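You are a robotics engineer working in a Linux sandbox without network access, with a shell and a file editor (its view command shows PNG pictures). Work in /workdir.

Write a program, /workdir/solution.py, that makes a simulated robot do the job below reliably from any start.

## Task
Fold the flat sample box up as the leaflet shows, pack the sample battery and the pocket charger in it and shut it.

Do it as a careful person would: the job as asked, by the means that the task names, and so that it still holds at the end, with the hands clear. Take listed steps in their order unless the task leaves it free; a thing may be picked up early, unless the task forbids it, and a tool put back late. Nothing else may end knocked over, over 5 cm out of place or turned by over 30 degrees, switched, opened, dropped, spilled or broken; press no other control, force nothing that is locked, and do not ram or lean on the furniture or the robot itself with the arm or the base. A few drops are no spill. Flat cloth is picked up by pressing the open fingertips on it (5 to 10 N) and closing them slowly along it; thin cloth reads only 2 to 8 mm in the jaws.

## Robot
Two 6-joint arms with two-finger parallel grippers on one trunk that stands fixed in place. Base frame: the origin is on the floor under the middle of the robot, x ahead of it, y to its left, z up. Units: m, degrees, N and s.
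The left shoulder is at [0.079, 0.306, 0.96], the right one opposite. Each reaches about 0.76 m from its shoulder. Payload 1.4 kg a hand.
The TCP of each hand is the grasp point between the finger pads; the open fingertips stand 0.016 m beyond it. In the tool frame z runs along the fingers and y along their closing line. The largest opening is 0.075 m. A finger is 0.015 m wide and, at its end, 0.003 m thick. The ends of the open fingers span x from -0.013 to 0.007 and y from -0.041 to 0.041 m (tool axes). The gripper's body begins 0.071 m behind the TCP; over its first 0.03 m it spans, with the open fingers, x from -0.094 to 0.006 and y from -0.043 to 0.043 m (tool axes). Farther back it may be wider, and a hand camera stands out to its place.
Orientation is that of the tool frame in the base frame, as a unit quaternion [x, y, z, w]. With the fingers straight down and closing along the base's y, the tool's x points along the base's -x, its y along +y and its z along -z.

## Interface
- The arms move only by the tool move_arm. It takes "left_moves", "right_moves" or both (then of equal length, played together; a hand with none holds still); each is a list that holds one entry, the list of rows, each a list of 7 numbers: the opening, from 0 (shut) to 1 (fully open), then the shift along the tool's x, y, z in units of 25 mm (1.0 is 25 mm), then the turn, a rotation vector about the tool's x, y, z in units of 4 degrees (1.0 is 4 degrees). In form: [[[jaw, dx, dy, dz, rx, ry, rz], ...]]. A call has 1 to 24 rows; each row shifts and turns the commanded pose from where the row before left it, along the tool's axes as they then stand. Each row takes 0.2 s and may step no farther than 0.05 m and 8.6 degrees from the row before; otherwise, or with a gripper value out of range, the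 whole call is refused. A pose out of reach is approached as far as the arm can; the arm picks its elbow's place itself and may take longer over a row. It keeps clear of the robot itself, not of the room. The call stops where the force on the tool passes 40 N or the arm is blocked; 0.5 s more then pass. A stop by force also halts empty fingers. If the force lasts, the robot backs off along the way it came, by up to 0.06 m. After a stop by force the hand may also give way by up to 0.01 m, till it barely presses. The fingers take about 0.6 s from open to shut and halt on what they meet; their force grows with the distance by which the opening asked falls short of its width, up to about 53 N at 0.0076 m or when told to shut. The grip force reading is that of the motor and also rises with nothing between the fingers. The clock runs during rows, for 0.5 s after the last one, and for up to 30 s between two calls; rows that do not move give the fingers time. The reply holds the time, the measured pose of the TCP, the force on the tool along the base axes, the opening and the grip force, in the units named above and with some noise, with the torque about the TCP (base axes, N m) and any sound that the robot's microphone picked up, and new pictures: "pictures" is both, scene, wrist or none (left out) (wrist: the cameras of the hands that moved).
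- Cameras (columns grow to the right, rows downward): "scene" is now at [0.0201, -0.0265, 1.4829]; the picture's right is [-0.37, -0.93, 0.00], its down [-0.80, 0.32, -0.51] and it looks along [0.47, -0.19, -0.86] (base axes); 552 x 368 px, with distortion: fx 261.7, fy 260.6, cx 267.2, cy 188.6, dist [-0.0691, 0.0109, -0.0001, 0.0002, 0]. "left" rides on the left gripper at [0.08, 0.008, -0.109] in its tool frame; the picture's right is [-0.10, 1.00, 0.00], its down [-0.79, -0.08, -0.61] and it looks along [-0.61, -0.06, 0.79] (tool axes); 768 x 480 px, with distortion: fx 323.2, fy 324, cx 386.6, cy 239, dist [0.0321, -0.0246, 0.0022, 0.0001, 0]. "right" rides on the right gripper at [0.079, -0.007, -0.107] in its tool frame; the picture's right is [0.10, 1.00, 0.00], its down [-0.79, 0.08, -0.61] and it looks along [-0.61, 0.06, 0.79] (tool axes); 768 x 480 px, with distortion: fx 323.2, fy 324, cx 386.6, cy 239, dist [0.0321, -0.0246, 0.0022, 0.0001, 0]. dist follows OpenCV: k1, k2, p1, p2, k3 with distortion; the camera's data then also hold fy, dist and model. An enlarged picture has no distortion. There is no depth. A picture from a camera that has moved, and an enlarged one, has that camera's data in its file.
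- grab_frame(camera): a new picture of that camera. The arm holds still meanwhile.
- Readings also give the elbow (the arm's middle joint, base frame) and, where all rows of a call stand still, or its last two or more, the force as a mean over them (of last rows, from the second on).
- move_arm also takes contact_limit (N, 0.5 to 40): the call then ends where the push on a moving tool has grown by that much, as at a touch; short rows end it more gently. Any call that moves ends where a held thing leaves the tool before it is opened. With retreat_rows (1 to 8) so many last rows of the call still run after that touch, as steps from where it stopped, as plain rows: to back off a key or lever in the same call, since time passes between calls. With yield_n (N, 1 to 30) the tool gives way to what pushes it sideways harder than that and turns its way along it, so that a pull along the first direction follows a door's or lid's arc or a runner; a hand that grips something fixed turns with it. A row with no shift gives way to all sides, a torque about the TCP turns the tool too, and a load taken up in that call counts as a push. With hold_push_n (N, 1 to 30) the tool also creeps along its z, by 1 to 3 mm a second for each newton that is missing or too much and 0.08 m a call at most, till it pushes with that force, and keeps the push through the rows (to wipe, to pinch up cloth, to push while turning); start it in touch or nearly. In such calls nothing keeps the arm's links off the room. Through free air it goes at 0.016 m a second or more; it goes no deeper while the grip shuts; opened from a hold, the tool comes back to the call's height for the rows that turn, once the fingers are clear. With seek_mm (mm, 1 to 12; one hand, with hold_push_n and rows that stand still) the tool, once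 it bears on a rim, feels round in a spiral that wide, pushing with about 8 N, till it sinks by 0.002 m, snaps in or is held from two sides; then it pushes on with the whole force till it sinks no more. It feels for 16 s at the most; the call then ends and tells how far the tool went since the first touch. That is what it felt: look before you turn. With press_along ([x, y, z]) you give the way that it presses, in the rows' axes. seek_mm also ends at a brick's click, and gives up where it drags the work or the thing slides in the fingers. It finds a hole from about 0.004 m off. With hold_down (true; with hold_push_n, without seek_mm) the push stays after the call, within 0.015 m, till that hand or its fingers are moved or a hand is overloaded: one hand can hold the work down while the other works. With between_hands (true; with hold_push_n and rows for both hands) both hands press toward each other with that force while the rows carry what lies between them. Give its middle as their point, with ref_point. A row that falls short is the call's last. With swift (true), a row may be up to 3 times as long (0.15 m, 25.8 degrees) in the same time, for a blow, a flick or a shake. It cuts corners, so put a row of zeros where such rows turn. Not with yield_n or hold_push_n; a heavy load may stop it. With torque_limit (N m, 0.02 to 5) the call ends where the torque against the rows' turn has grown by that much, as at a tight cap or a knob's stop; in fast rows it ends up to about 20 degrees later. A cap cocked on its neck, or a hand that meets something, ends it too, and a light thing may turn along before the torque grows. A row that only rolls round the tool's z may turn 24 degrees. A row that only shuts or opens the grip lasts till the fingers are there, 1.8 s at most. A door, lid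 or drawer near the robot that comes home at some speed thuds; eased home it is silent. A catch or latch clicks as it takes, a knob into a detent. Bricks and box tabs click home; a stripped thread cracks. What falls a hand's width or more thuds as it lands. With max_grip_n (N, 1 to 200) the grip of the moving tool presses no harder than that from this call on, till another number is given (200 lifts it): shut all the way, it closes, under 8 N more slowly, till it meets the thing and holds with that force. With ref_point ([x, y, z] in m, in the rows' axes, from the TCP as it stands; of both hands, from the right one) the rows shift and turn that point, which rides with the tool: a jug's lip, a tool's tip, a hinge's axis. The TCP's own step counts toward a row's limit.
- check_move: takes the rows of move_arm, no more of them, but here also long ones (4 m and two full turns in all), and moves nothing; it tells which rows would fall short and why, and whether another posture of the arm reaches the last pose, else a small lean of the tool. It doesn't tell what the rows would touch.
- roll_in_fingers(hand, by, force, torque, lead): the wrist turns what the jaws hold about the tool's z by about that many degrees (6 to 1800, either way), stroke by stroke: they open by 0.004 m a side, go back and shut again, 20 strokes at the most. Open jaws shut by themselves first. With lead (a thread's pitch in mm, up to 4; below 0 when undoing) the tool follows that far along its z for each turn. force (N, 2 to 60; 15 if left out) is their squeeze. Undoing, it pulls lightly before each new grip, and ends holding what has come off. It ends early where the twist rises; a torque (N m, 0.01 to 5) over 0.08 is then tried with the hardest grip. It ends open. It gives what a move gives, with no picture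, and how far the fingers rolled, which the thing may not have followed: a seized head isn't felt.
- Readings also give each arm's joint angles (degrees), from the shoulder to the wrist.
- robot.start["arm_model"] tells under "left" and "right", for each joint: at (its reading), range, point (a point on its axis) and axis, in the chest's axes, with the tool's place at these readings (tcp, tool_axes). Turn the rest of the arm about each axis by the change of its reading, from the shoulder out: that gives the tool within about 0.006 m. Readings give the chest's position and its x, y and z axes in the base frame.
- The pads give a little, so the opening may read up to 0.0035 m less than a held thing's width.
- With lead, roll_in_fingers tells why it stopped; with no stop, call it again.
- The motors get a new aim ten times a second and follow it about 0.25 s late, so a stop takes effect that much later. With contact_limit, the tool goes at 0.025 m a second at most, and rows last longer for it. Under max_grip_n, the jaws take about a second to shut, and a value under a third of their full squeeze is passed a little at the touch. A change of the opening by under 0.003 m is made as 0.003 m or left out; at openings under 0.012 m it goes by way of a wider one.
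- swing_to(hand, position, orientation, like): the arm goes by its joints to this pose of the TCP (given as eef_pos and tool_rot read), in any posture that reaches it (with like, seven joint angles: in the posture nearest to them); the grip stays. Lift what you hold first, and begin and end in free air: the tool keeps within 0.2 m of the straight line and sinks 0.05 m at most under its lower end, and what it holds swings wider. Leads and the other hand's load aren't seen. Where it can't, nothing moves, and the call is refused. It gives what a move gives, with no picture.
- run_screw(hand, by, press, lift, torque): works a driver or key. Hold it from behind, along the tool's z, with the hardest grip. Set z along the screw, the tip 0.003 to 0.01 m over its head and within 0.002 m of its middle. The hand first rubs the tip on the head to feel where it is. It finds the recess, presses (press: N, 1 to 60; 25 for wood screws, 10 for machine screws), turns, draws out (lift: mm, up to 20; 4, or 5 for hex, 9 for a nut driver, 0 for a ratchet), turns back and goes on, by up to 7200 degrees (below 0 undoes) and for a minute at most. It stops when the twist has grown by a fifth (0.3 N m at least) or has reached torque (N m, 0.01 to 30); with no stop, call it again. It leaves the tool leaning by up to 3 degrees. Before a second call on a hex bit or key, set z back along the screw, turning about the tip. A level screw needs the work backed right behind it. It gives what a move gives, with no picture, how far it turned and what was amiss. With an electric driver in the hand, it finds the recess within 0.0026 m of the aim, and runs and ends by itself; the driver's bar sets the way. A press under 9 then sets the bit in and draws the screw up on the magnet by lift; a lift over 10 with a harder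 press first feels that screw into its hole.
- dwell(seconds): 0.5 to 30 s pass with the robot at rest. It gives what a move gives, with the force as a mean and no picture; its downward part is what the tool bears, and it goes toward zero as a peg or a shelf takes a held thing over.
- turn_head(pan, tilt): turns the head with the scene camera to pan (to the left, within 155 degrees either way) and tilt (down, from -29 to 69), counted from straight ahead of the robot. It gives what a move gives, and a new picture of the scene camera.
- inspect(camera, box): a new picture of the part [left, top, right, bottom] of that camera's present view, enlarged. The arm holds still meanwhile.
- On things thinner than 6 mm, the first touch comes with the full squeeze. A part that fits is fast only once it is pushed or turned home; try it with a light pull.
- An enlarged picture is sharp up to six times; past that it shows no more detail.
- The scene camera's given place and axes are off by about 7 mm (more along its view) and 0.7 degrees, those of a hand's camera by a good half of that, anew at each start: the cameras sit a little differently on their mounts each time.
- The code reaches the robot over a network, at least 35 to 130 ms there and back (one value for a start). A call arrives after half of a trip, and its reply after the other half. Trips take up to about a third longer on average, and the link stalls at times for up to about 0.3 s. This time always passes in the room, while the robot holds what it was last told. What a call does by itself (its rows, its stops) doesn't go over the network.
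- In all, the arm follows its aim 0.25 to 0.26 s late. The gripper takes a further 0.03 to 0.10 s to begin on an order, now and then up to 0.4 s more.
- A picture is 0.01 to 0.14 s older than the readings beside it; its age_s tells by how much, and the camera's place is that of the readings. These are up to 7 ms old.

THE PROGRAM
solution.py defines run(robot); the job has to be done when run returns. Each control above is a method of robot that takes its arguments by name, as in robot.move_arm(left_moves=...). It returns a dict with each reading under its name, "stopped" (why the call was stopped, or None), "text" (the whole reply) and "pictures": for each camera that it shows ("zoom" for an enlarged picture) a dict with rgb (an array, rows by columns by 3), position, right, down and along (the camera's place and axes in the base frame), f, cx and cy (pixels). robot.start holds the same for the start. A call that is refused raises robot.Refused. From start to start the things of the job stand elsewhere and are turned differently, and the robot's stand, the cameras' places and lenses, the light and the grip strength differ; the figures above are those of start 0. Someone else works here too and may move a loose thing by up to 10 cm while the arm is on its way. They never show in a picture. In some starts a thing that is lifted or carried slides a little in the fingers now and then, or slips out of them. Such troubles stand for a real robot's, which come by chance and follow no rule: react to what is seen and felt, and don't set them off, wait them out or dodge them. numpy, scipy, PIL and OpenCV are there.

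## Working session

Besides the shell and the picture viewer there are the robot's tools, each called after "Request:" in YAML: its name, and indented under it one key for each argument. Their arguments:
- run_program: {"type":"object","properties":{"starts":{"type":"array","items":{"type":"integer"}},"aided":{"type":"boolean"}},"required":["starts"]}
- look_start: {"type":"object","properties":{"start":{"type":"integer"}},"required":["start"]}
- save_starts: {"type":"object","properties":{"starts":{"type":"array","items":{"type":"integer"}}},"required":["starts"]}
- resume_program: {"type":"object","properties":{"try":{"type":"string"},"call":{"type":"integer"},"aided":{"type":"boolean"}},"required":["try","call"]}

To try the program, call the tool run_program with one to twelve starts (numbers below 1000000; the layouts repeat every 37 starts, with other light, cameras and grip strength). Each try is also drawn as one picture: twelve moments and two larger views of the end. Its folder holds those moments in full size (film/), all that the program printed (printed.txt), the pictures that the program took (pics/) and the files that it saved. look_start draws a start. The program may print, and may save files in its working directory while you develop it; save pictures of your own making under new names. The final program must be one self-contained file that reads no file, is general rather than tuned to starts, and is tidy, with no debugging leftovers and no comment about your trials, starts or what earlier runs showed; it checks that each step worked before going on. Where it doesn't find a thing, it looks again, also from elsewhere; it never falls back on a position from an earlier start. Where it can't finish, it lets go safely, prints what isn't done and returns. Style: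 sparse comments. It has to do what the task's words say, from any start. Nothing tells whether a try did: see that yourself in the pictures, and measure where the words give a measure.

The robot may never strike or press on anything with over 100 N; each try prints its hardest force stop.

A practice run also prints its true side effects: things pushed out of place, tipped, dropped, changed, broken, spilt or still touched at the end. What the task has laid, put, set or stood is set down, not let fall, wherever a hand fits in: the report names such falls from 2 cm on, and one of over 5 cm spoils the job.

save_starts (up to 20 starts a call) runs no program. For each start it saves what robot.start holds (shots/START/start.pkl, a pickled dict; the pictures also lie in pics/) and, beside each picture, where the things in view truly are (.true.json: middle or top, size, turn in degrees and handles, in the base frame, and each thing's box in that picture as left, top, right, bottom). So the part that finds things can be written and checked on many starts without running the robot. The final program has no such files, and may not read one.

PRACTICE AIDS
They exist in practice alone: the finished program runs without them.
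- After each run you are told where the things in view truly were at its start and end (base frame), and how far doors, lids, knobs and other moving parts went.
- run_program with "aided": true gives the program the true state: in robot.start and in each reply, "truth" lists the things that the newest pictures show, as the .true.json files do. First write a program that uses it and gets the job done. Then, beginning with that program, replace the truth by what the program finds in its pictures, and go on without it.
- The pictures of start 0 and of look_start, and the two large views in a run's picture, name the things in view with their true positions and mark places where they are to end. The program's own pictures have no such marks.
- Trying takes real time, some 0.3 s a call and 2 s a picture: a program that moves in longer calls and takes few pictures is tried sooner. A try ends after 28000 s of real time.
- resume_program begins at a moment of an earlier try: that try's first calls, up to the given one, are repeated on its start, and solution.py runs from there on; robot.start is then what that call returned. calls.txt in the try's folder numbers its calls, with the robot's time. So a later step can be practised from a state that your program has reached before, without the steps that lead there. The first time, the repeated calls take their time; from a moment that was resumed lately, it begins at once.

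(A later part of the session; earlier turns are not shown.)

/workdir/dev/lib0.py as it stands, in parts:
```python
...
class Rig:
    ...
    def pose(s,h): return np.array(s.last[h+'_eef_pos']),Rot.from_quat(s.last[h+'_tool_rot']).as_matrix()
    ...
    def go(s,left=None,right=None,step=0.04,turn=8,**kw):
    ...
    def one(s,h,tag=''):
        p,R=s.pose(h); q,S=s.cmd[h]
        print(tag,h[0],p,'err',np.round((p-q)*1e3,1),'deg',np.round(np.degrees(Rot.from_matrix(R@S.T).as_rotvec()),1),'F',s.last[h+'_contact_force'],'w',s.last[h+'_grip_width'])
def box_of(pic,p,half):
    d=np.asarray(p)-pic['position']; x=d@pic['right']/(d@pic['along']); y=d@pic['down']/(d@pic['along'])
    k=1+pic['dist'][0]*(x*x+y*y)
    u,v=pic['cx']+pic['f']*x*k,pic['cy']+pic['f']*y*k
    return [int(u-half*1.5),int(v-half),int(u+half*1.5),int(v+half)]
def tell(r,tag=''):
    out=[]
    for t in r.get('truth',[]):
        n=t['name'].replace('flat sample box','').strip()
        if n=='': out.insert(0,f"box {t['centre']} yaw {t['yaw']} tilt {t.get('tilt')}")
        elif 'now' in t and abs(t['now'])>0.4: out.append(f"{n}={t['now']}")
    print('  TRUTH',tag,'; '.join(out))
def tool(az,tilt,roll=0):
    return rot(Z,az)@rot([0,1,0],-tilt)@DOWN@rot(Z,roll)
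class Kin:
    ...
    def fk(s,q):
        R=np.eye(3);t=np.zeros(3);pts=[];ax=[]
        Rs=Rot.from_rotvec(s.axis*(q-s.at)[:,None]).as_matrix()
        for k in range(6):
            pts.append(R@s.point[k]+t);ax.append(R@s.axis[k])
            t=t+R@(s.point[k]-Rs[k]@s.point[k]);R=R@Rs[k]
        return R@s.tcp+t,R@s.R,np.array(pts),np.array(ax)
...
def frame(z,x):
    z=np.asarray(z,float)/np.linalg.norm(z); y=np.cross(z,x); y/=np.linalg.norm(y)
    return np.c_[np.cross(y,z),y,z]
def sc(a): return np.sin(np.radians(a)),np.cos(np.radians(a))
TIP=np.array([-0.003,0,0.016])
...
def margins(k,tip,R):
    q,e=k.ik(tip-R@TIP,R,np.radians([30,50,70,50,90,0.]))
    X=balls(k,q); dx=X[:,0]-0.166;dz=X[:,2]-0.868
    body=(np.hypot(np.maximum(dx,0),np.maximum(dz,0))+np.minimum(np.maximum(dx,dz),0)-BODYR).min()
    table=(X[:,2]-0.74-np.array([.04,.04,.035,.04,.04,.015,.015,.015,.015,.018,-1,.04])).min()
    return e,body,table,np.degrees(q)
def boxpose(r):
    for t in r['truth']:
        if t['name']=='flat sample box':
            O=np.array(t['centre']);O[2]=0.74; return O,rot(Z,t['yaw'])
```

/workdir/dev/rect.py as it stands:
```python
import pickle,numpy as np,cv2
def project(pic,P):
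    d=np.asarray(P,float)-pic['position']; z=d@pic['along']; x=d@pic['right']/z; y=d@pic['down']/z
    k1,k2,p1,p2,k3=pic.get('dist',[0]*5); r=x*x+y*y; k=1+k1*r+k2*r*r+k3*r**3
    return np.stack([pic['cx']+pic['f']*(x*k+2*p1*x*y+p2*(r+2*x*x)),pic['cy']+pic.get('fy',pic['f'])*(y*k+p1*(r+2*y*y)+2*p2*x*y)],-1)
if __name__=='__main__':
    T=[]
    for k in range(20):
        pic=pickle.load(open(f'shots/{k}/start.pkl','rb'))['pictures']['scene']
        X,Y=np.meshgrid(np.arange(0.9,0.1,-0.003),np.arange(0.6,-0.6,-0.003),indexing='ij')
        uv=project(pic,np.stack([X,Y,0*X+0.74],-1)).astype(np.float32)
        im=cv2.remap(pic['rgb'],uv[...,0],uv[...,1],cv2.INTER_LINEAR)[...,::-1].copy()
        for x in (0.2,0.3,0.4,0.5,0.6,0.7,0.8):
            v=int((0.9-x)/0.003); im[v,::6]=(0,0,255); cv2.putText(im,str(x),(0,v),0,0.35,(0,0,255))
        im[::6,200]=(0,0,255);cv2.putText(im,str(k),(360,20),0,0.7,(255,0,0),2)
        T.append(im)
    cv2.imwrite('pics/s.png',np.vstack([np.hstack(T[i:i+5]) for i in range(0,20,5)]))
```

Request:
resume_program:
  try: "011_start11"
  call: 14
  aided: true

```text
start 11: the program ran to its end; ended at 53 s after 32 calls; force stops 0; side effects: sb box is still touched; picture: runs/013_start11/film.png
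truly, at the start (base frame, m): flat sample box middle [0.477, -0.061, 0.741], turned -6.0 degrees; sample battery middle [0.59, 0.262, 0.748], turned 86.0 degrees; flat sample box inside top [0.477, -0.059, 0.743], turned -6.0 degrees; pocket charger middle [0.574, -0.478, 0.749], turned 84.0 degrees; flat sample box left front ear middle [0.352, -0.142, 0.741], turned to -0.0 degrees (shut 90.0, open 0.0); flat sample box inner wall middle [0.461, -0.22, 0.741], turned to -0.0 degrees (shut 90.0, open 0.0); flat sample box wall top middle [0.464, -0.189, 0.741], turned to -0.0 degrees (shut 90.0, open 0.0); flat sample box front wall middle [0.467, -0.156, 0.741], turned to -0.0 degrees (shut 90.0, open 0.0); flat sample box left side middle [0.361, -0.05, 0.741], turned to -0.0 degrees (shut 90.0, open 0.0); flat sample box right front ear middle [0.582, -0.165, 0.741], turned to -0.0 degrees (shut 90.0, open 0.0); flat sample box left back ear middle [0.371, 0.043, 0.741], turned to 0.0 degrees (shut 90.0, open 0.0); flat sample box back wall middle [0.486, 0.034, 0.741], turned to -0.0 degrees (shut 90.0, open 0.0); flat sample box right side middle [0.592, -0.073, 0.741], turned to -0.0 degrees (shut 90.0, open 0.0); flat sample box lid flap middle [0.504, 0.21, 0.741], turned to -0.0 degrees (shut 90.0, open 0.0); flat sample box left lid wing middle [0.393, 0.138, 0.741], turned to 0.0 degrees (shut 90.0, open 0.0); flat sample box right back ear middle [0.601, 0.02, 0.741], turned to 0.0 degrees (shut 90.0, open 0.0)
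truly, at the end (base frame, m): flat sample box middle [0.498, -0.067, 0.741], turned 9.0 degrees; sample battery middle [0.59, 0.262, 0.748], turned 86.0 degrees; flat sample box inside top [0.497, -0.065, 0.743], turned 9.0 degrees; flat sample box left side middle [0.383, -0.085, 0.741], turned to 0.0 degrees (shut 90.0, open 0.0); flat sample box left front ear middle [0.398, -0.177, 0.742], turned to 0.0 degrees (shut 90.0, open 0.0); flat sample box back wall middle [0.483, 0.027, 0.741], turned to 0.0 degrees (shut 90.0, open 0.0); flat sample box left back ear middle [0.369, 0.006, 0.742], turned to 0.0 degrees (shut 90.0, open 0.0); flat sample box front wall middle [0.513, -0.162, 0.742], turned to 0.0 degrees (shut 90.0, open 0.0); flat sample box lid middle [0.469, 0.117, 0.741], turned to -0.0 degrees (shut 90.0, open 0.0); flat sample box right side middle [0.612, -0.049, 0.742], turned to 0.0 degrees (shut 90.0, open 0.0); flat sample box wall top middle [0.518, -0.194, 0.742], turned to -0.0 degrees (shut 90.0, open 0.0); flat sample box left lid wing middle [0.366, 0.104, 0.742], turned to 0.0 degrees (shut 90.0, open 0.0); flat sample box right back ear middle [0.597, 0.042, 0.742], turned to 0.5 degrees (shut 90.0, open 0.0); flat sample box inner wall middle [0.523, -0.225, 0.742], turned to -0.0 degrees (shut 90.0, open 0.0); flat sample box right front ear middle [0.626, -0.141, 0.742], turned to 0.0 degrees (shut 90.0, open 0.0); flat sample box right lid wing middle [0.57, 0.136, 0.742], turned to 0.0 degrees (shut 90.0, open 0.0)
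truly, parts that move: flat sample box left front ear turns from 90 (shut) to 0 (open) degrees: -0 at the start, -0 to -0 on the way, 0 at the end; flat sample box inner wall turns from 90 (shut) to 0 (open) degrees: -0 at the start, -0 to -0 on the way, -0 at the end; flat sample box wall top turns from 90 (shut) to 0 (open) degrees: -0 at the start, -0 to -0 on the way, -0 at the end; flat sample box front wall turns from 90 (shut) to 0 (open) degrees: -0 at the start, -0 to -0 on the way, 0 at the end; flat sample box left side turns from 90 (shut) to 0 (open) degrees: -0 at the start, -0 to 11.8 on the way, 0 at the end; flat sample box right front ear turns from 90 (shut) to 0 (open) degrees: -0 at the start, -0 to -0 on the way, 0 at the end; flat sample box left back ear turns from 90 (shut) to 0 (open) degrees: 0 at the start, 0 to 0 on the way, 0 at the end; flat sample box back wall turns from 90 (shut) to 0 (open) degrees: -0 at the start, -0 to 0.5 on the way, 0 at the end
63, -0.07, 0.741] yaw -5.0 tilt 0
a 20 r [ 0.3201 -0.095   0.7469] err [-12.5  -7.3 -13.4] deg [-2.   2.9  0.3] F [-2.1, -1.5, -2.5] w 0.0
[-0.1328 -0.0287 -0.0047]
  TRUTH a20 box [0.471, -0.073, 0.741] yaw -2.0 tilt 0; left side=4.4
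a 40 r [ 0.331  -0.1056  0.7544] err [-16.6  -8.3 -16.7] deg [-2.4  4.   0.7] F [-2.9, 0.0, -3.9] w 0.0
[-0.1312 -0.0293  0.0025]
  TRUTH a40 box [0.479, -0.075, 0.741] yaw 1.0 tilt 0; left side=10.0
a 60 r [ 0.3462 -0.1175  0.7575] err [-19.9 -12.4 -21.6] deg [-3.   5.1  0.5] F [-2.8, 0.3, -4.5] w 0.0
[-0.1257 -0.0326  0.0054]
  TRUTH a60 box [0.489, -0.073, 0.742] yaw 5.0 tilt 0; left side=11.8; back wall=0.5
a 90 r [ 0.3546 -0.1219  0.7559] err [-41.2 -13.1 -28. ] deg [-3.3  9.6  1.4] F [-12.0, -1.4, 3.7] w 0.0
[-0.131  -0.0298  0.0032]
  TRUTH a90 box [0.494, -0.07, 0.742] yaw 8.0 tilt 0; left side=11.6; right back ear=0.5
a 0 r [ 0.3498 -0.1176  0.7375] err [-16.9  -2.4 -10.4] deg [-1.1  4.3  0.7] F [-6.3, -2.3, 9.7] w 0.0
[-0.1406 -0.0201 -0.0142]
  TRUTH a0 box [0.495, -0.069, 0.741] yaw 8.0 tilt 0; left side=1.3; right back ear=0.5
a 60 r [ 0.3534 -0.1202  0.7495] err [-32.2  -8.6 -29.6] deg [-2.5  8.   1.7] F [-3.1, -0.1, -5.6] w 0.0
[-0.1394 -0.024  -0.0029]
  TRUTH a60 box [0.495, -0.069, 0.741] yaw 8.0 tilt 0; left side=1.3; right back ear=0.5
a 90 r [ 0.3558 -0.1211  0.7489] err [-47.6 -12.  -35. ] deg [-3.1 11.1  2. ] F [-11.8, 0.5, -3.6] w 0.0
[-0.1379 -0.0253 -0.0039]
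  TRUTH a90 box [0.496, -0.069, 0.741] yaw 8.0 tilt 0; left side=1.2; right back ear=0.5
a 120 r [ 0.3582 -0.122   0.7441] err [-64.  -15.4 -35. ] deg [-4.  14.6  2.1] F [-19.5, -9.1, 15.7] w 0.0
[-0.1375 -0.0264 -0.0092]
  TRUTH a120 box [0.497, -0.068, 0.741] yaw 9.0 tilt 0; right back ear=0.5
a 140 r [ 0.3598 -0.1211  0.7343] err [-73.4 -15.8 -36.8] deg [-4.5 16.8  2.9] F [-19.7, -4.2, 16.7] w 0.0
[-0.138  -0.0241 -0.0193]
  TRUTH a140 box [0.498, -0.067, 0.741] yaw 9.0 tilt 0; right back ear=0.5
a 90 r [ 0.3568 -0.1214  0.7411] err [-50.2 -12.8 -42.8] deg [-3.  12.8  2.1] F [-1.8, 2.6, -7.3] w 0.0
[-0.141  -0.0247 -0.0119]
  TRUTH a90 box [0.498, -0.067, 0.741] yaw 9.0 tilt 0; right back ear=0.5
a 30 r [ 0.3518 -0.1208  0.7432] err [-24.4  -7.3 -22.7] deg [-1.5  6.7  1.5] F [1.4, 0.9, -7.1] w 0.0
[-0.1444 -0.0233 -0.0089]
  TRUTH a30 box [0.498, -0.067, 0.741] yaw 9.0 tilt 0; right back ear=0.5
  TRUTH rel box [0.498, -0.067, 0.741] yaw 9.0 tilt 0; right back ear=0.5
  TRUTH rel10 box [0.498, -0.067, 0.741] yaw 9.0 tilt 0; right back ear=0.5
```

```bash
cd /workdir; d=$(ls -d runs/* | tail -1); head -12 $d/printed.txt
```

```text
  TRUTH s box [0.453, -0.066, 0.741] yaw -7.0 tilt 0
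 r [ 0.2848 -0.0739  0.8138] err [-0.2  1.   2.9] deg [ 0.4 -0.1 -0.3] F [0.1, -0.7, 4.5] w 0.0
SHORT right hand out of reach, approached as far as the arm can row 12 (row 12: the arm would meet the robot's body; short by 0.006 m and 0.0 degrees)
 r [ 0.2886 -0.0789  0.7339] err [0. 0. 0.] deg [0. 0. 0.] F [-1.6, -1.4, 1.0] w 0.0
[-0.1538 -0.0236 -0.017 ]
a 0 r [ 0.3102 -0.0876  0.7371] err [-10.   -8.4 -10.8] deg [-2.   2.3  0.1] F [-2.3, -0.5, -1.8] w 0.0
[-0.1319 -0.03   -0.0145]
  TRUTH a0 box [0.463, -0.07, 0.741] yaw -5.0 tilt 0
a 20 r [ 0.3201 -0.095   0.7469] err [-12.5  -7.3 -13.4] deg [-2.   2.9  0.3] F [-2.1, -1.5, -2.5] w 0.0
[-0.1328 -0.0287 -0.0047]
  TRUTH a20 box [0.471, -0.073, 0.741] yaw -2.0 tilt 0; left side=4.4
a 40 r [ 0.331  -0.1056  0.7544] err [-16.6  -8.3 -16.7] deg [-2.4  4.   0.7] F [-2.9, 0.0, -3.9] w 0.0
```

```bash
cd /workdir; cat > dev/e3.py <<'E'
def run(robot):
    g=Rig(robot)
    scn=robot.grab_frame(camera='scene')['pictures']['scene']
    O=Bx=None
    def snap(tag,p=[0.42,-0.06,0.78],half=55):
        nonlocal O,Bx
        r=robot.inspect(camera='scene',box=box_of(scn,p,half)); tell(r,tag); O,Bx=boxpose(r)
    def P(x,y,z,R): return O+Bx@[x,y,z]-R@TIP
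    def tip(h):
        p,S=g.pose(h); return Bx.T@(p+S@TIP-O)
    snap('s'); g.one('left')
    s,c=sc(35)
    R=Bx@frame([s,0.45,-c],[0,-1,0])
    g.go(right=[(P(-0.158,-0.02,0.06,R),R,0)]);g.one('left','after right moved')
    g.last=robot.dwell(seconds=2);g.one('left','dwell')
    g.last=robot.move_arm(left_moves=[[[0,0,0,0,0,0,0]]*6],hold_push_n=12,hold_down=True,press_along=list(g.pose('left')[1].T@[0,0,-1.]));g.one('left','hold');print([l for l in g.last['text'].split('\n') if 'hand' in l])
    g.go(right=[(P(-0.158,-0.02,0.0,R),R),(P(-0.152,-0.02,-0.015,R),R)],step=0.008);g.one('left');
    def arc(a,rr): return (P(-0.0865-rr*np.cos(np.radians(a)),-0.02,-0.003+rr*np.sin(np.radians(a)),R),R)
    for x,z in ((-0.14,-0.01),(-0.135,0.005),(-0.13,0.02),(-0.125,0.035),(-0.115,0.05),(-0.10,0.06),(-0.08,0.065)):
        g.go(right=[(P(x,-0.02,z,R),R)],step=0.005); g.one('right');g.one('left')
        snap('a')
E
cat dev/lib0.py dev/e3.py > solution.py
```

```text
(no output)
```

Request:
resume_program:
  try: "011_start11"
  call: 14
  aided: true

```text
start 11: the program ran to its end; ended at 35 s after 20 calls; force stops 0; side effects: sb box is still touched; picture: runs/014_start11/film.png
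truly, at the start (base frame, m): flat sample box middle [0.477, -0.061, 0.741], turned -6.0 degrees; sample battery middle [0.59, 0.262, 0.748], turned 86.0 degrees; flat sample box inside top [0.477, -0.059, 0.743], turned -6.0 degrees; pocket charger middle [0.574, -0.478, 0.749], turned 84.0 degrees; flat sample box left front ear middle [0.352, -0.142, 0.741], turned to -0.0 degrees (shut 90.0, open 0.0); flat sample box inner wall middle [0.461, -0.22, 0.741], turned to -0.0 degrees (shut 90.0, open 0.0); flat sample box wall top middle [0.464, -0.189, 0.741], turned to -0.0 degrees (shut 90.0, open 0.0); flat sample box front wall middle [0.467, -0.156, 0.741], turned to -0.0 degrees (shut 90.0, open 0.0); flat sample box left side middle [0.361, -0.05, 0.741], turned to -0.0 degrees (shut 90.0, open 0.0); flat sample box right front ear middle [0.582, -0.165, 0.741], turned to -0.0 degrees (shut 90.0, open 0.0); flat sample box left back ear middle [0.371, 0.043, 0.741], turned to 0.0 degrees (shut 90.0, open 0.0); flat sample box back wall middle [0.486, 0.034, 0.741], turned to -0.0 degrees (shut 90.0, open 0.0); flat sample box right side middle [0.592, -0.073, 0.741], turned to -0.0 degrees (shut 90.0, open 0.0); flat sample box lid flap middle [0.504, 0.21, 0.741], turned to -0.0 degrees (shut 90.0, open 0.0); flat sample box left lid wing middle [0.393, 0.138, 0.741], turned to 0.0 degrees (shut 90.0, open 0.0); flat sample box right back ear middle [0.601, 0.02, 0.741], turned to 0.0 degrees (shut 90.0, open 0.0)
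truly, at the end (base frame, m): flat sample box middle [0.48, -0.079, 0.741], turned 0.0 degrees; flat sample box inside top [0.48, -0.078, 0.743], turned 0.0 degrees; pocket charger middle [0.574, -0.478, 0.749], turned 84.0 degrees; flat sample box back wall middle [0.48, 0.016, 0.742], turned to 0.0 degrees (shut 90.0, open 0.0); flat sample box left side middle [0.364, -0.079, 0.741], turned to 0.0 degrees (shut 90.0, open 0.0); flat sample box left front ear middle [0.364, -0.172, 0.742], turned to 0.0 degrees (shut 90.0, open 0.0); flat sample box left back ear middle [0.364, 0.013, 0.742], turned to 0.0 degrees (shut 90.0, open 0.0); flat sample box front wall middle [0.479, -0.175, 0.742], turned to 0.0 degrees (shut 90.0, open 0.0); flat sample box wall top middle [0.479, -0.208, 0.742], turned to 0.0 degrees (shut 90.0, open 0.0); flat sample box right side middle [0.595, -0.08, 0.742], turned to 0.0 degrees (shut 90.0, open 0.0); flat sample box lid middle [0.48, 0.107, 0.742], turned to -0.0 degrees (shut 90.0, open 0.0); flat sample box inner wall middle [0.479, -0.24, 0.742], turned to 0.0 degrees (shut 90.0, open 0.0); flat sample box right back ear middle [0.595, 0.013, 0.742], turned to 0.0 degrees (shut 90.0, open 0.0); flat sample box left lid wing middle [0.377, 0.11, 0.742], turned to 0.0 degrees (shut 90.0, open 0.0); flat sample box right front ear middle [0.595, -0.172, 0.742], turned to 0.0 degrees (shut 90.0, open 0.0); flat sample box right lid wing middle [0.583, 0.11, 0.742], turned to 0.0 degrees (shut 90.0, open 0.0)
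truly, parts that move: flat sample box left front ear turns from 90 (shut) to 0 (open) degrees: -0 at the start, -0 to -0 on the way, 0 at the end; flat sample box inner wall turns from 90 (shut) to 0 (open) degrees: -0 at the start, -0 to -0 on the way, 0 at the end; flat sample box wall top turns from 90 (shut) to 0 (open) degrees: -0 at the start, -0 to -0 on the way, 0 at the end; flat sample box front wall turns from 90 (shut) to 0 (open) degrees: -0 at the start, -0 to -0 on the way, 0 at the end; flat sample box left side turns from 90 (shut) to 0 (open) degrees: -0 at the start, -0 to 9.2 on the way, 0 at the end; flat sample box right front ear turns from 90 (shut) to 0 (open) degrees: -0 at the start, -0 to -0 on the way, 0 at the end; flat sample box left back ear turns from 90 (shut) to 0 (open) degrees: 0 at the start, 0 to 0 on the way, 0 at the end; flat sample box back wall turns from 90 (shut) to 0 (open) degrees: -0 at the start, -0 to -0 on the way, 0 at the end
  TRUTH s box [0.453, -0.066, 0.741] yaw -7.0 tilt 0
 l [ 0.4239 -0.0318  0.7621] err [0. 0. 0.] deg [0. 0. 0.] F [-4.2, 3.0, 14.3] w 0.0
after right moved l [ 0.424  -0.0319  0.7622] err [ 0.1 -0.1  0.1] deg [0. 0. 0.] F [-2.6, 1.8, 13.1] w 0.0
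dwell l [ 0.4241 -0.032   0.7622] err [ 0.2 -0.2  0.1] deg [0. 0. 0.] F [-3.7, 3.1, 13.8] w 0.0
hold l [ 0.4242 -0.032   0.7621] err [ 0.3 -0.2  0. ] deg [-0.2 -0.   0.1] F [-4.2, 2.7, 14.3] w 0.0
[]
 l [ 0.4244 -0.0321  0.7621] err [ 0.5 -0.3  0. ] deg [-0.2 -0.  -0. ] F [-3.8, 3.6, 14.3] w 0.0
 r [ 0.2981 -0.0812  0.7368] err [-4.8 -4.1 -4.1] deg [-0.7  0.3  0.1] F [-1.7, -2.0, -8.5] w 0.0
 l [ 0.4242 -0.0333  0.762 ] err [ 0.3 -1.5 -0.1] deg [-0.2 -0.1 -0.1] F [-7.9, 6.2, 15.9] w 0.0
  TRUTH a box [0.454, -0.066, 0.741] yaw -7.0 tilt 0
 r [ 0.3009 -0.0836  0.749 ] err [-7.9 -5.9 -6.9] deg [-1.1  1.   0.1] F [-0.9, -0.3, -3.8] w 0.0
 l [ 0.4276 -0.0344  0.7619] err [ 3.7 -2.6 -0.2] deg [-0.7 -0.7 -0. ] F [-6.8, 5.7, 16.9] w 0.0
  TRUTH a box [0.458, -0.068, 0.741] yaw -6.0 tilt 0; left side=3.9
 r [ 0.308  -0.0919  0.7616] err [-9.9 -9.3 -9.3] deg [-1.7  1.7  0.1] F [-0.1, 1.8, -6.5] w 0.0
 l [ 0.4334 -0.0392  0.7621] err [ 9.5 -7.4  0. ] deg [-2.  -2.2  0. ] F [-9.5, 6.7, 14.1] w 0.0
  TRUTH a box [0.465, -0.073, 0.741] yaw -4.0 tilt 0; left side=6.1
 r [ 0.3166 -0.1023  0.772 ] err [-13.6  -9.8 -13.9] deg [-1.9  2.7  0.5] F [-1.3, 0.3, -4.8] w 0.0
 l [ 0.4394 -0.0442  0.762 ] err [ 15.5 -12.4  -0.1] deg [-3.  -3.3  0.1] F [-3.2, 1.9, 15.3] w 0.0
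  TRUTH a box [0.473, -0.077, 0.741] yaw -2.0 tilt 0; left side=9.2
 r [ 0.3453 -0.1059  0.7973] err [-3.3 -4.6 -3.6] deg [-0.7  0.5 -0.1] F [-1.8, 0.1, -3.0] w 0.0
 l [ 0.444  -0.0477  0.7622] err [ 20.1 -15.9   0.1] deg [-3.9 -4.5 -0.1] F [-4.1, 3.3, 13.6] w 0.0
  TRUTH a box [0.48, -0.079, 0.741] yaw 0.0 tilt 0
 r [ 0.3691 -0.1102  0.808 ] err [-2.2 -2.9 -2.9] deg [-0.4 -0.3 -0.2] F [0.0, 0.6, -0.2] w 0.0
 l [ 0.4437 -0.0482  0.7619] err [ 19.8 -16.4  -0.2] deg [-3.8 -4.4 -0.1] F [-8.6, 7.3, 16.4] w 0.0
  TRUTH a box [0.48, -0.079, 0.741] yaw 0.0 tilt 0
 r [ 0.3893 -0.1085  0.8163] err [-2.  -1.2  0.4] deg [-0.2 -0.6 -0.2] F [-2.7, -2.0, 1.2] w 0.0
 l [ 0.4442 -0.0478  0.762 ] err [ 20.3 -16.   -0.1] deg [-3.9 -4.4  0.1] F [-4.9, 4.2, 14.0] w 0.0
  TRUTH a box [0.48, -0.079, 0.741] yaw 0.0 tilt 0
```

```bash
cd /workdir
cat > dev/o1.py <<'E'
import sys,json;sys.path.insert(0,'dev')
from rect import *
def load(f):
    j=json.load(open(f[:-4]+'.json'))
    p={k:(np.array(v) if isinstance(v,list) else v) for k,v in j.items()}; p['rgb']=cv2.imread(f)[...,::-1].copy(); return p
if __name__=='__main__':
    S=0.0003
    Y,X=np.meshgrid(np.arange(-0.22,0.33,S),np.arange(0.165,-0.165,-S))
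    out=None
    for n in (10,11,12):
        pic=load(f'runs/004_start5/pics/0{n}_zoom.png')
        uv=project(pic,np.stack([X+0.386,Y-0.048,0*X+0.743],-1)).astype(np.float32)
        im=cv2.remap(pic['rgb'],uv[...,0],uv[...,1],cv2.INTER_CUBIC)[...,::-1].copy()
        m=(uv[...,0]>2)&(uv[...,0]<pic['rgb'].shape[1]-3)&(uv[...,1]>2)&(uv[...,1]<pic['rgb'].shape[0]-3)
        if out is None: out=im
        else: out[m]=im[m]
    cv2.imwrite('pics/rect.png',out);print(out.shape)
E
python3 dev/o1.py
```

```text
(1101, 1834, 3)
```

View /workdir/pics/rect.png

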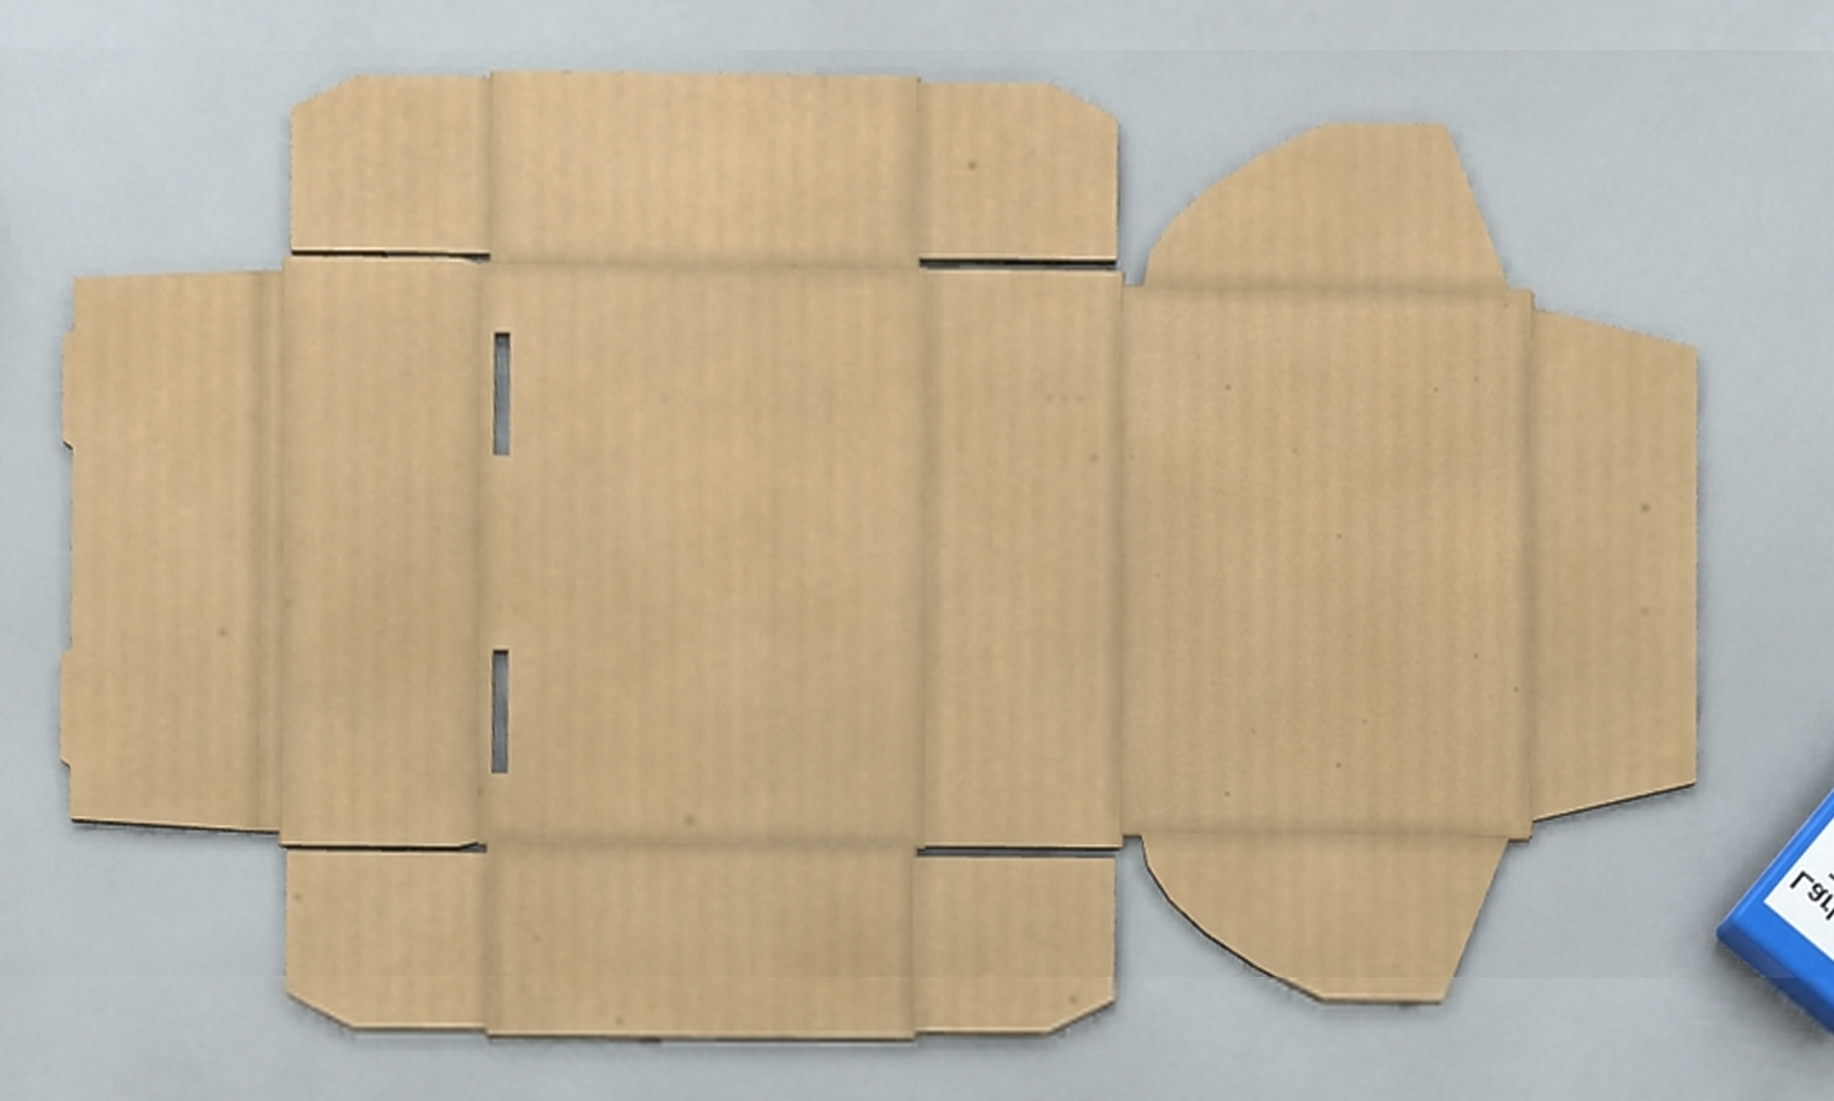

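```bash
cd /workdir; cat > dev/e5.py <<'E'
import pickle
def run(robot):
    g=Rig(robot); K={h:Kin(robot.start,h) for h in ('left','right')}
    park={'left':([0.27,0.52,0.98],tool(30,0),0),'right':([0.27,-0.52,0.98],tool(-30,0),0)}
    g.go(left=[park['left']],right=[park['right']],max_grip_n=10)
    r=robot.turn_head(pan=0,tilt=60); scn=r['pictures']['scene']; O,Bx=boxpose(r)
    C=O+Bx@[0,0.05,0]
    z=robot.inspect(camera='scene',box=box_of(scn,C,70))
    log=[('scene',z)]; rng=np.random.default_rng(1)
    for h,sg in (('left',-1),('right',1)):
        n=0
        while n<26:
            tip=C+[rng.uniform(-0.12,0.08),rng.uniform(-0.15,0.15),rng.uniform(0.05,0.16)]
            R=tool(sg*rng.uniform(0,100),rng.uniform(0,55),rng.uniform(-100,100))
            q0=np.radians(np.array(g.last[h+'_joint angles'])[Kin.IDX])
            e,b,t,q=margins(K[h],tip,R)
            if e>1e-3 or b<0.02 or t<0.02 or abs(q[5])>100 or abs(q[4]-90)>55 or abs(q[3])>80 or q[2]<25: continue
            q=np.radians(q); way=[]
            for u in np.linspace(0,1,7)[1:]:
                p,S,_,_=K[h].fk(q0+(q-q0)*u); way.append((p+[0,0,0.05*np.sin(np.pi*u)],S,n%2))
            r=g.go(**{h:way},pictures='wrist',step=0.045); log.append(('view',h,g.cmd[h],r)); n+=1
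        q0=np.radians(np.array(g.last[h+'_joint angles'])[Kin.IDX])
        for tilt,az,roll in ((0,10,0),(35,20,0),(30,60,60)):
            R=tool(sg*az,tilt,sg*roll); T=np.array([0.42,-sg*0.33,0.74])-R@TIP
            g.go(**{h:[(g.pose(h)[0]+[0,0,0.05],g.cmd[h][1],0),(T+[0,0,0.12],R,0),(T+[0,0,0.03],R,0)]})
            for d in ((0,0,-.01),(0,0,-.02),(0,0,-.03),(.015,0,-.03),(-.015,0,-.03),(0,0,-.03),(0,.015,-.03),(0,-.015,-.03),(0,0,-.03),(0,0,-.04),(0,0,-.02),(0,0,-.01)):
                g.go(**{h:[(T+d,R,0)]*3},step=0.01); log.append(('press',h,g.cmd[h],g.last))
        g.go(**{h:[(g.pose(h)[0]+[0,0,0.15],g.cmd[h][1],0),park[h]]})
    for l in log:
        for p in l[-1].get('pictures',{}).values(): pass
    pickle.dump((robot.start,log),open('cal.pkl','wb'))
E
cat dev/lib0.py dev/e5.py > solution.py
```

```text
(no output)
```

Request:
run_program:
  starts: [17]
  aided: true

```text
start 17: the program ran to its end; ended at 286 s after 135 calls; force stops 16, the hardest at 60 N; side effects: none; picture: runs/015_start17/film.png
truly, at the start (base frame, m): flat sample box middle [0.475, -0.108, 0.741], turned -2.0 degrees; sample battery middle [0.578, 0.344, 0.748], turned 70.0 degrees; flat sample box inside top [0.476, -0.106, 0.743], turned -2.0 degrees; pocket charger middle [0.712, -0.331, 0.749], turned -13.0 degrees; flat sample box left front ear middle [0.357, -0.197, 0.741], turned to -0.0 degrees (shut 90.0, open 0.0); flat sample box left side middle [0.36, -0.104, 0.741], turned to -0.0 degrees (shut 90.0, open 0.0); flat sample box front wall middle [0.472, -0.204, 0.741], turned to -0.0 degrees (shut 90.0, open 0.0); flat sample box wall top middle [0.471, -0.236, 0.741], turned to -0.0 degrees (shut 90.0, open 0.0); flat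 sample box inner wall middle [0.47, -0.268, 0.741], turned to -0.0 degrees (shut 90.0, open 0.0); flat sample box left back ear middle [0.363, -0.012, 0.741], turned to 0.0 degrees (shut 90.0, open 0.0); flat sample box back wall middle [0.479, -0.012, 0.741], turned to -0.0 degrees (shut 90.0, open 0.0); flat sample box right front ear middle [0.588, -0.204, 0.741], turned to -0.0 degrees (shut 90.0, open 0.0); flat sample box right side middle [0.591, -0.112, 0.741], turned to -0.0 degrees (shut 90.0, open 0.0); flat sample box left lid wing middle [0.378, 0.084, 0.741], turned to 0.0 degrees (shut 90.0, open 0.0); flat sample box lid middle [0.482, 0.078, 0.741], turned to -0.0 degrees (shut 90.0, open 0.0); flat sample box right back ear middle [0.594, -0.019, 0.741], turned to 0.0 degrees (shut 90.0, open 0.0)
truly, at the end (base frame, m): flat sample box middle [0.475, -0.108, 0.741], turned -2.0 degrees; sample battery middle [0.578, 0.344, 0.748], turned 70.0 degrees; flat sample box inside top [0.476, -0.106, 0.743], turned -2.0 degrees; pocket charger middle [0.712, -0.331, 0.749], turned -13.0 degrees; flat sample box inner wall middle [0.47, -0.268, 0.741], turned to -0.0 degrees (shut 90.0, open 0.0); flat sample box left front ear middle [0.357, -0.197, 0.741], turned to -0.0 degrees (shut 90.0, open 0.0); flat sample box wall top middle [0.471, -0.236, 0.741], turned to -0.0 degrees (shut 90.0, open 0.0)
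truly, parts that move: flat sample box left front ear turns from 90 (shut) to 0 (open) degrees: -0 at the start, -0 to -0 on the way, -0 at the end; flat sample box left side turns from 90 (shut) to 0 (open) degrees: -0 at the start, -0 to -0 on the way, -0 at the end; flat sample box front wall turns from 90 (shut) to 0 (open) degrees: -0 at the start, -0 to -0 on the way, -0 at the end; flat sample box wall top turns from 90 (shut) to 0 (open) degrees: -0 at the start, -0 to -0 on the way, -0 at the end; flat sample box inner wall turns from 90 (shut) to 0 (open) degrees: -0 at the start, -0 to -0 on the way, -0 at the end; flat sample box left back ear turns from 90 (shut) to 0 (open) degrees: 0 at the start, 0 to 0 on the way, 0 at the end; flat sample box back wall turns from 90 (shut) to 0 (open) degrees: -0 at the start, -0 to -0 on the way, -0 at the end; flat sample box right front ear turns from 90 (shut) to 0 (open) degrees: -0 at the start, -0 to -0 on the way, -0 at the end
ft hand): the force on the tool passed its limit at 48 N (the readings are from after the stop); the commanded pose is now the measured one
STOPPED stopped in row 2 (left hand): the force on the tool passed its limit at 47 N (the readings are from after the stop); the commanded pose is now the measured one
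STOPPED stopped in row 5 (left hand): the force on the tool passed its limit at 41 N (the readings are from after the stop); the commanded pose is now the measured one
STOPPED stopped in row 4 (left hand): the force on the tool passed its limit at 58 N (the readings are from after the stop); the commanded pose is now the measured one
STOPPED stopped in row 4 (left hand): the force on the tool passed its limit at 45 N (the readings are from after the stop); the commanded pose is now the measured one
STOPPED stopped in row 4 (left hand): the force on the tool passed its limit at 49 N (the readings are from after the stop); the commanded pose is now the measured one
STOPPED stopped in row 4 (left hand): the force on the tool passed its limit at 44 N (the readings are from after the stop); the commanded pose is now the measured one
STOPPED stopped in row 2 (right hand): the force on the tool passed its limit at 44 N (the readings are from after the stop); the commanded pose is now the measured one
STOPPED stopped in row 4 (right hand): the force on the tool passed its limit at 50 N (the readings are from after the stop); the commanded pose is now the measured one
STOPPED stopped in row 2 (right hand): the force on the tool passed its limit at 51 N (the readings are from after the stop); the commanded pose is now the measured one
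STOPPED stopped in row 3 (right hand): the force on the tool passed its limit at 60 N (the readings are from after the stop); the commanded pose is now the measured one
STOPPED stopped in row 5 (right hand): the force on the tool passed its limit at 44 N (the readings are from after the stop); the commanded pose is now the measured one
STOPPED stopped in row 4 (right hand): the force on the tool passed its limit at 59 N (the readings are from after the stop); the commanded pose is now the measured one
STOPPED stopped in row 4 (right hand): the force on the tool passed its limit at 48 N (the readings are from after the stop); the commanded pose is now the measured one
STOPPED stopped in row 4 (right hand): the force on the tool passed its limit at 52 N (the readings are from after the stop); the commanded pose is now the measured one
```

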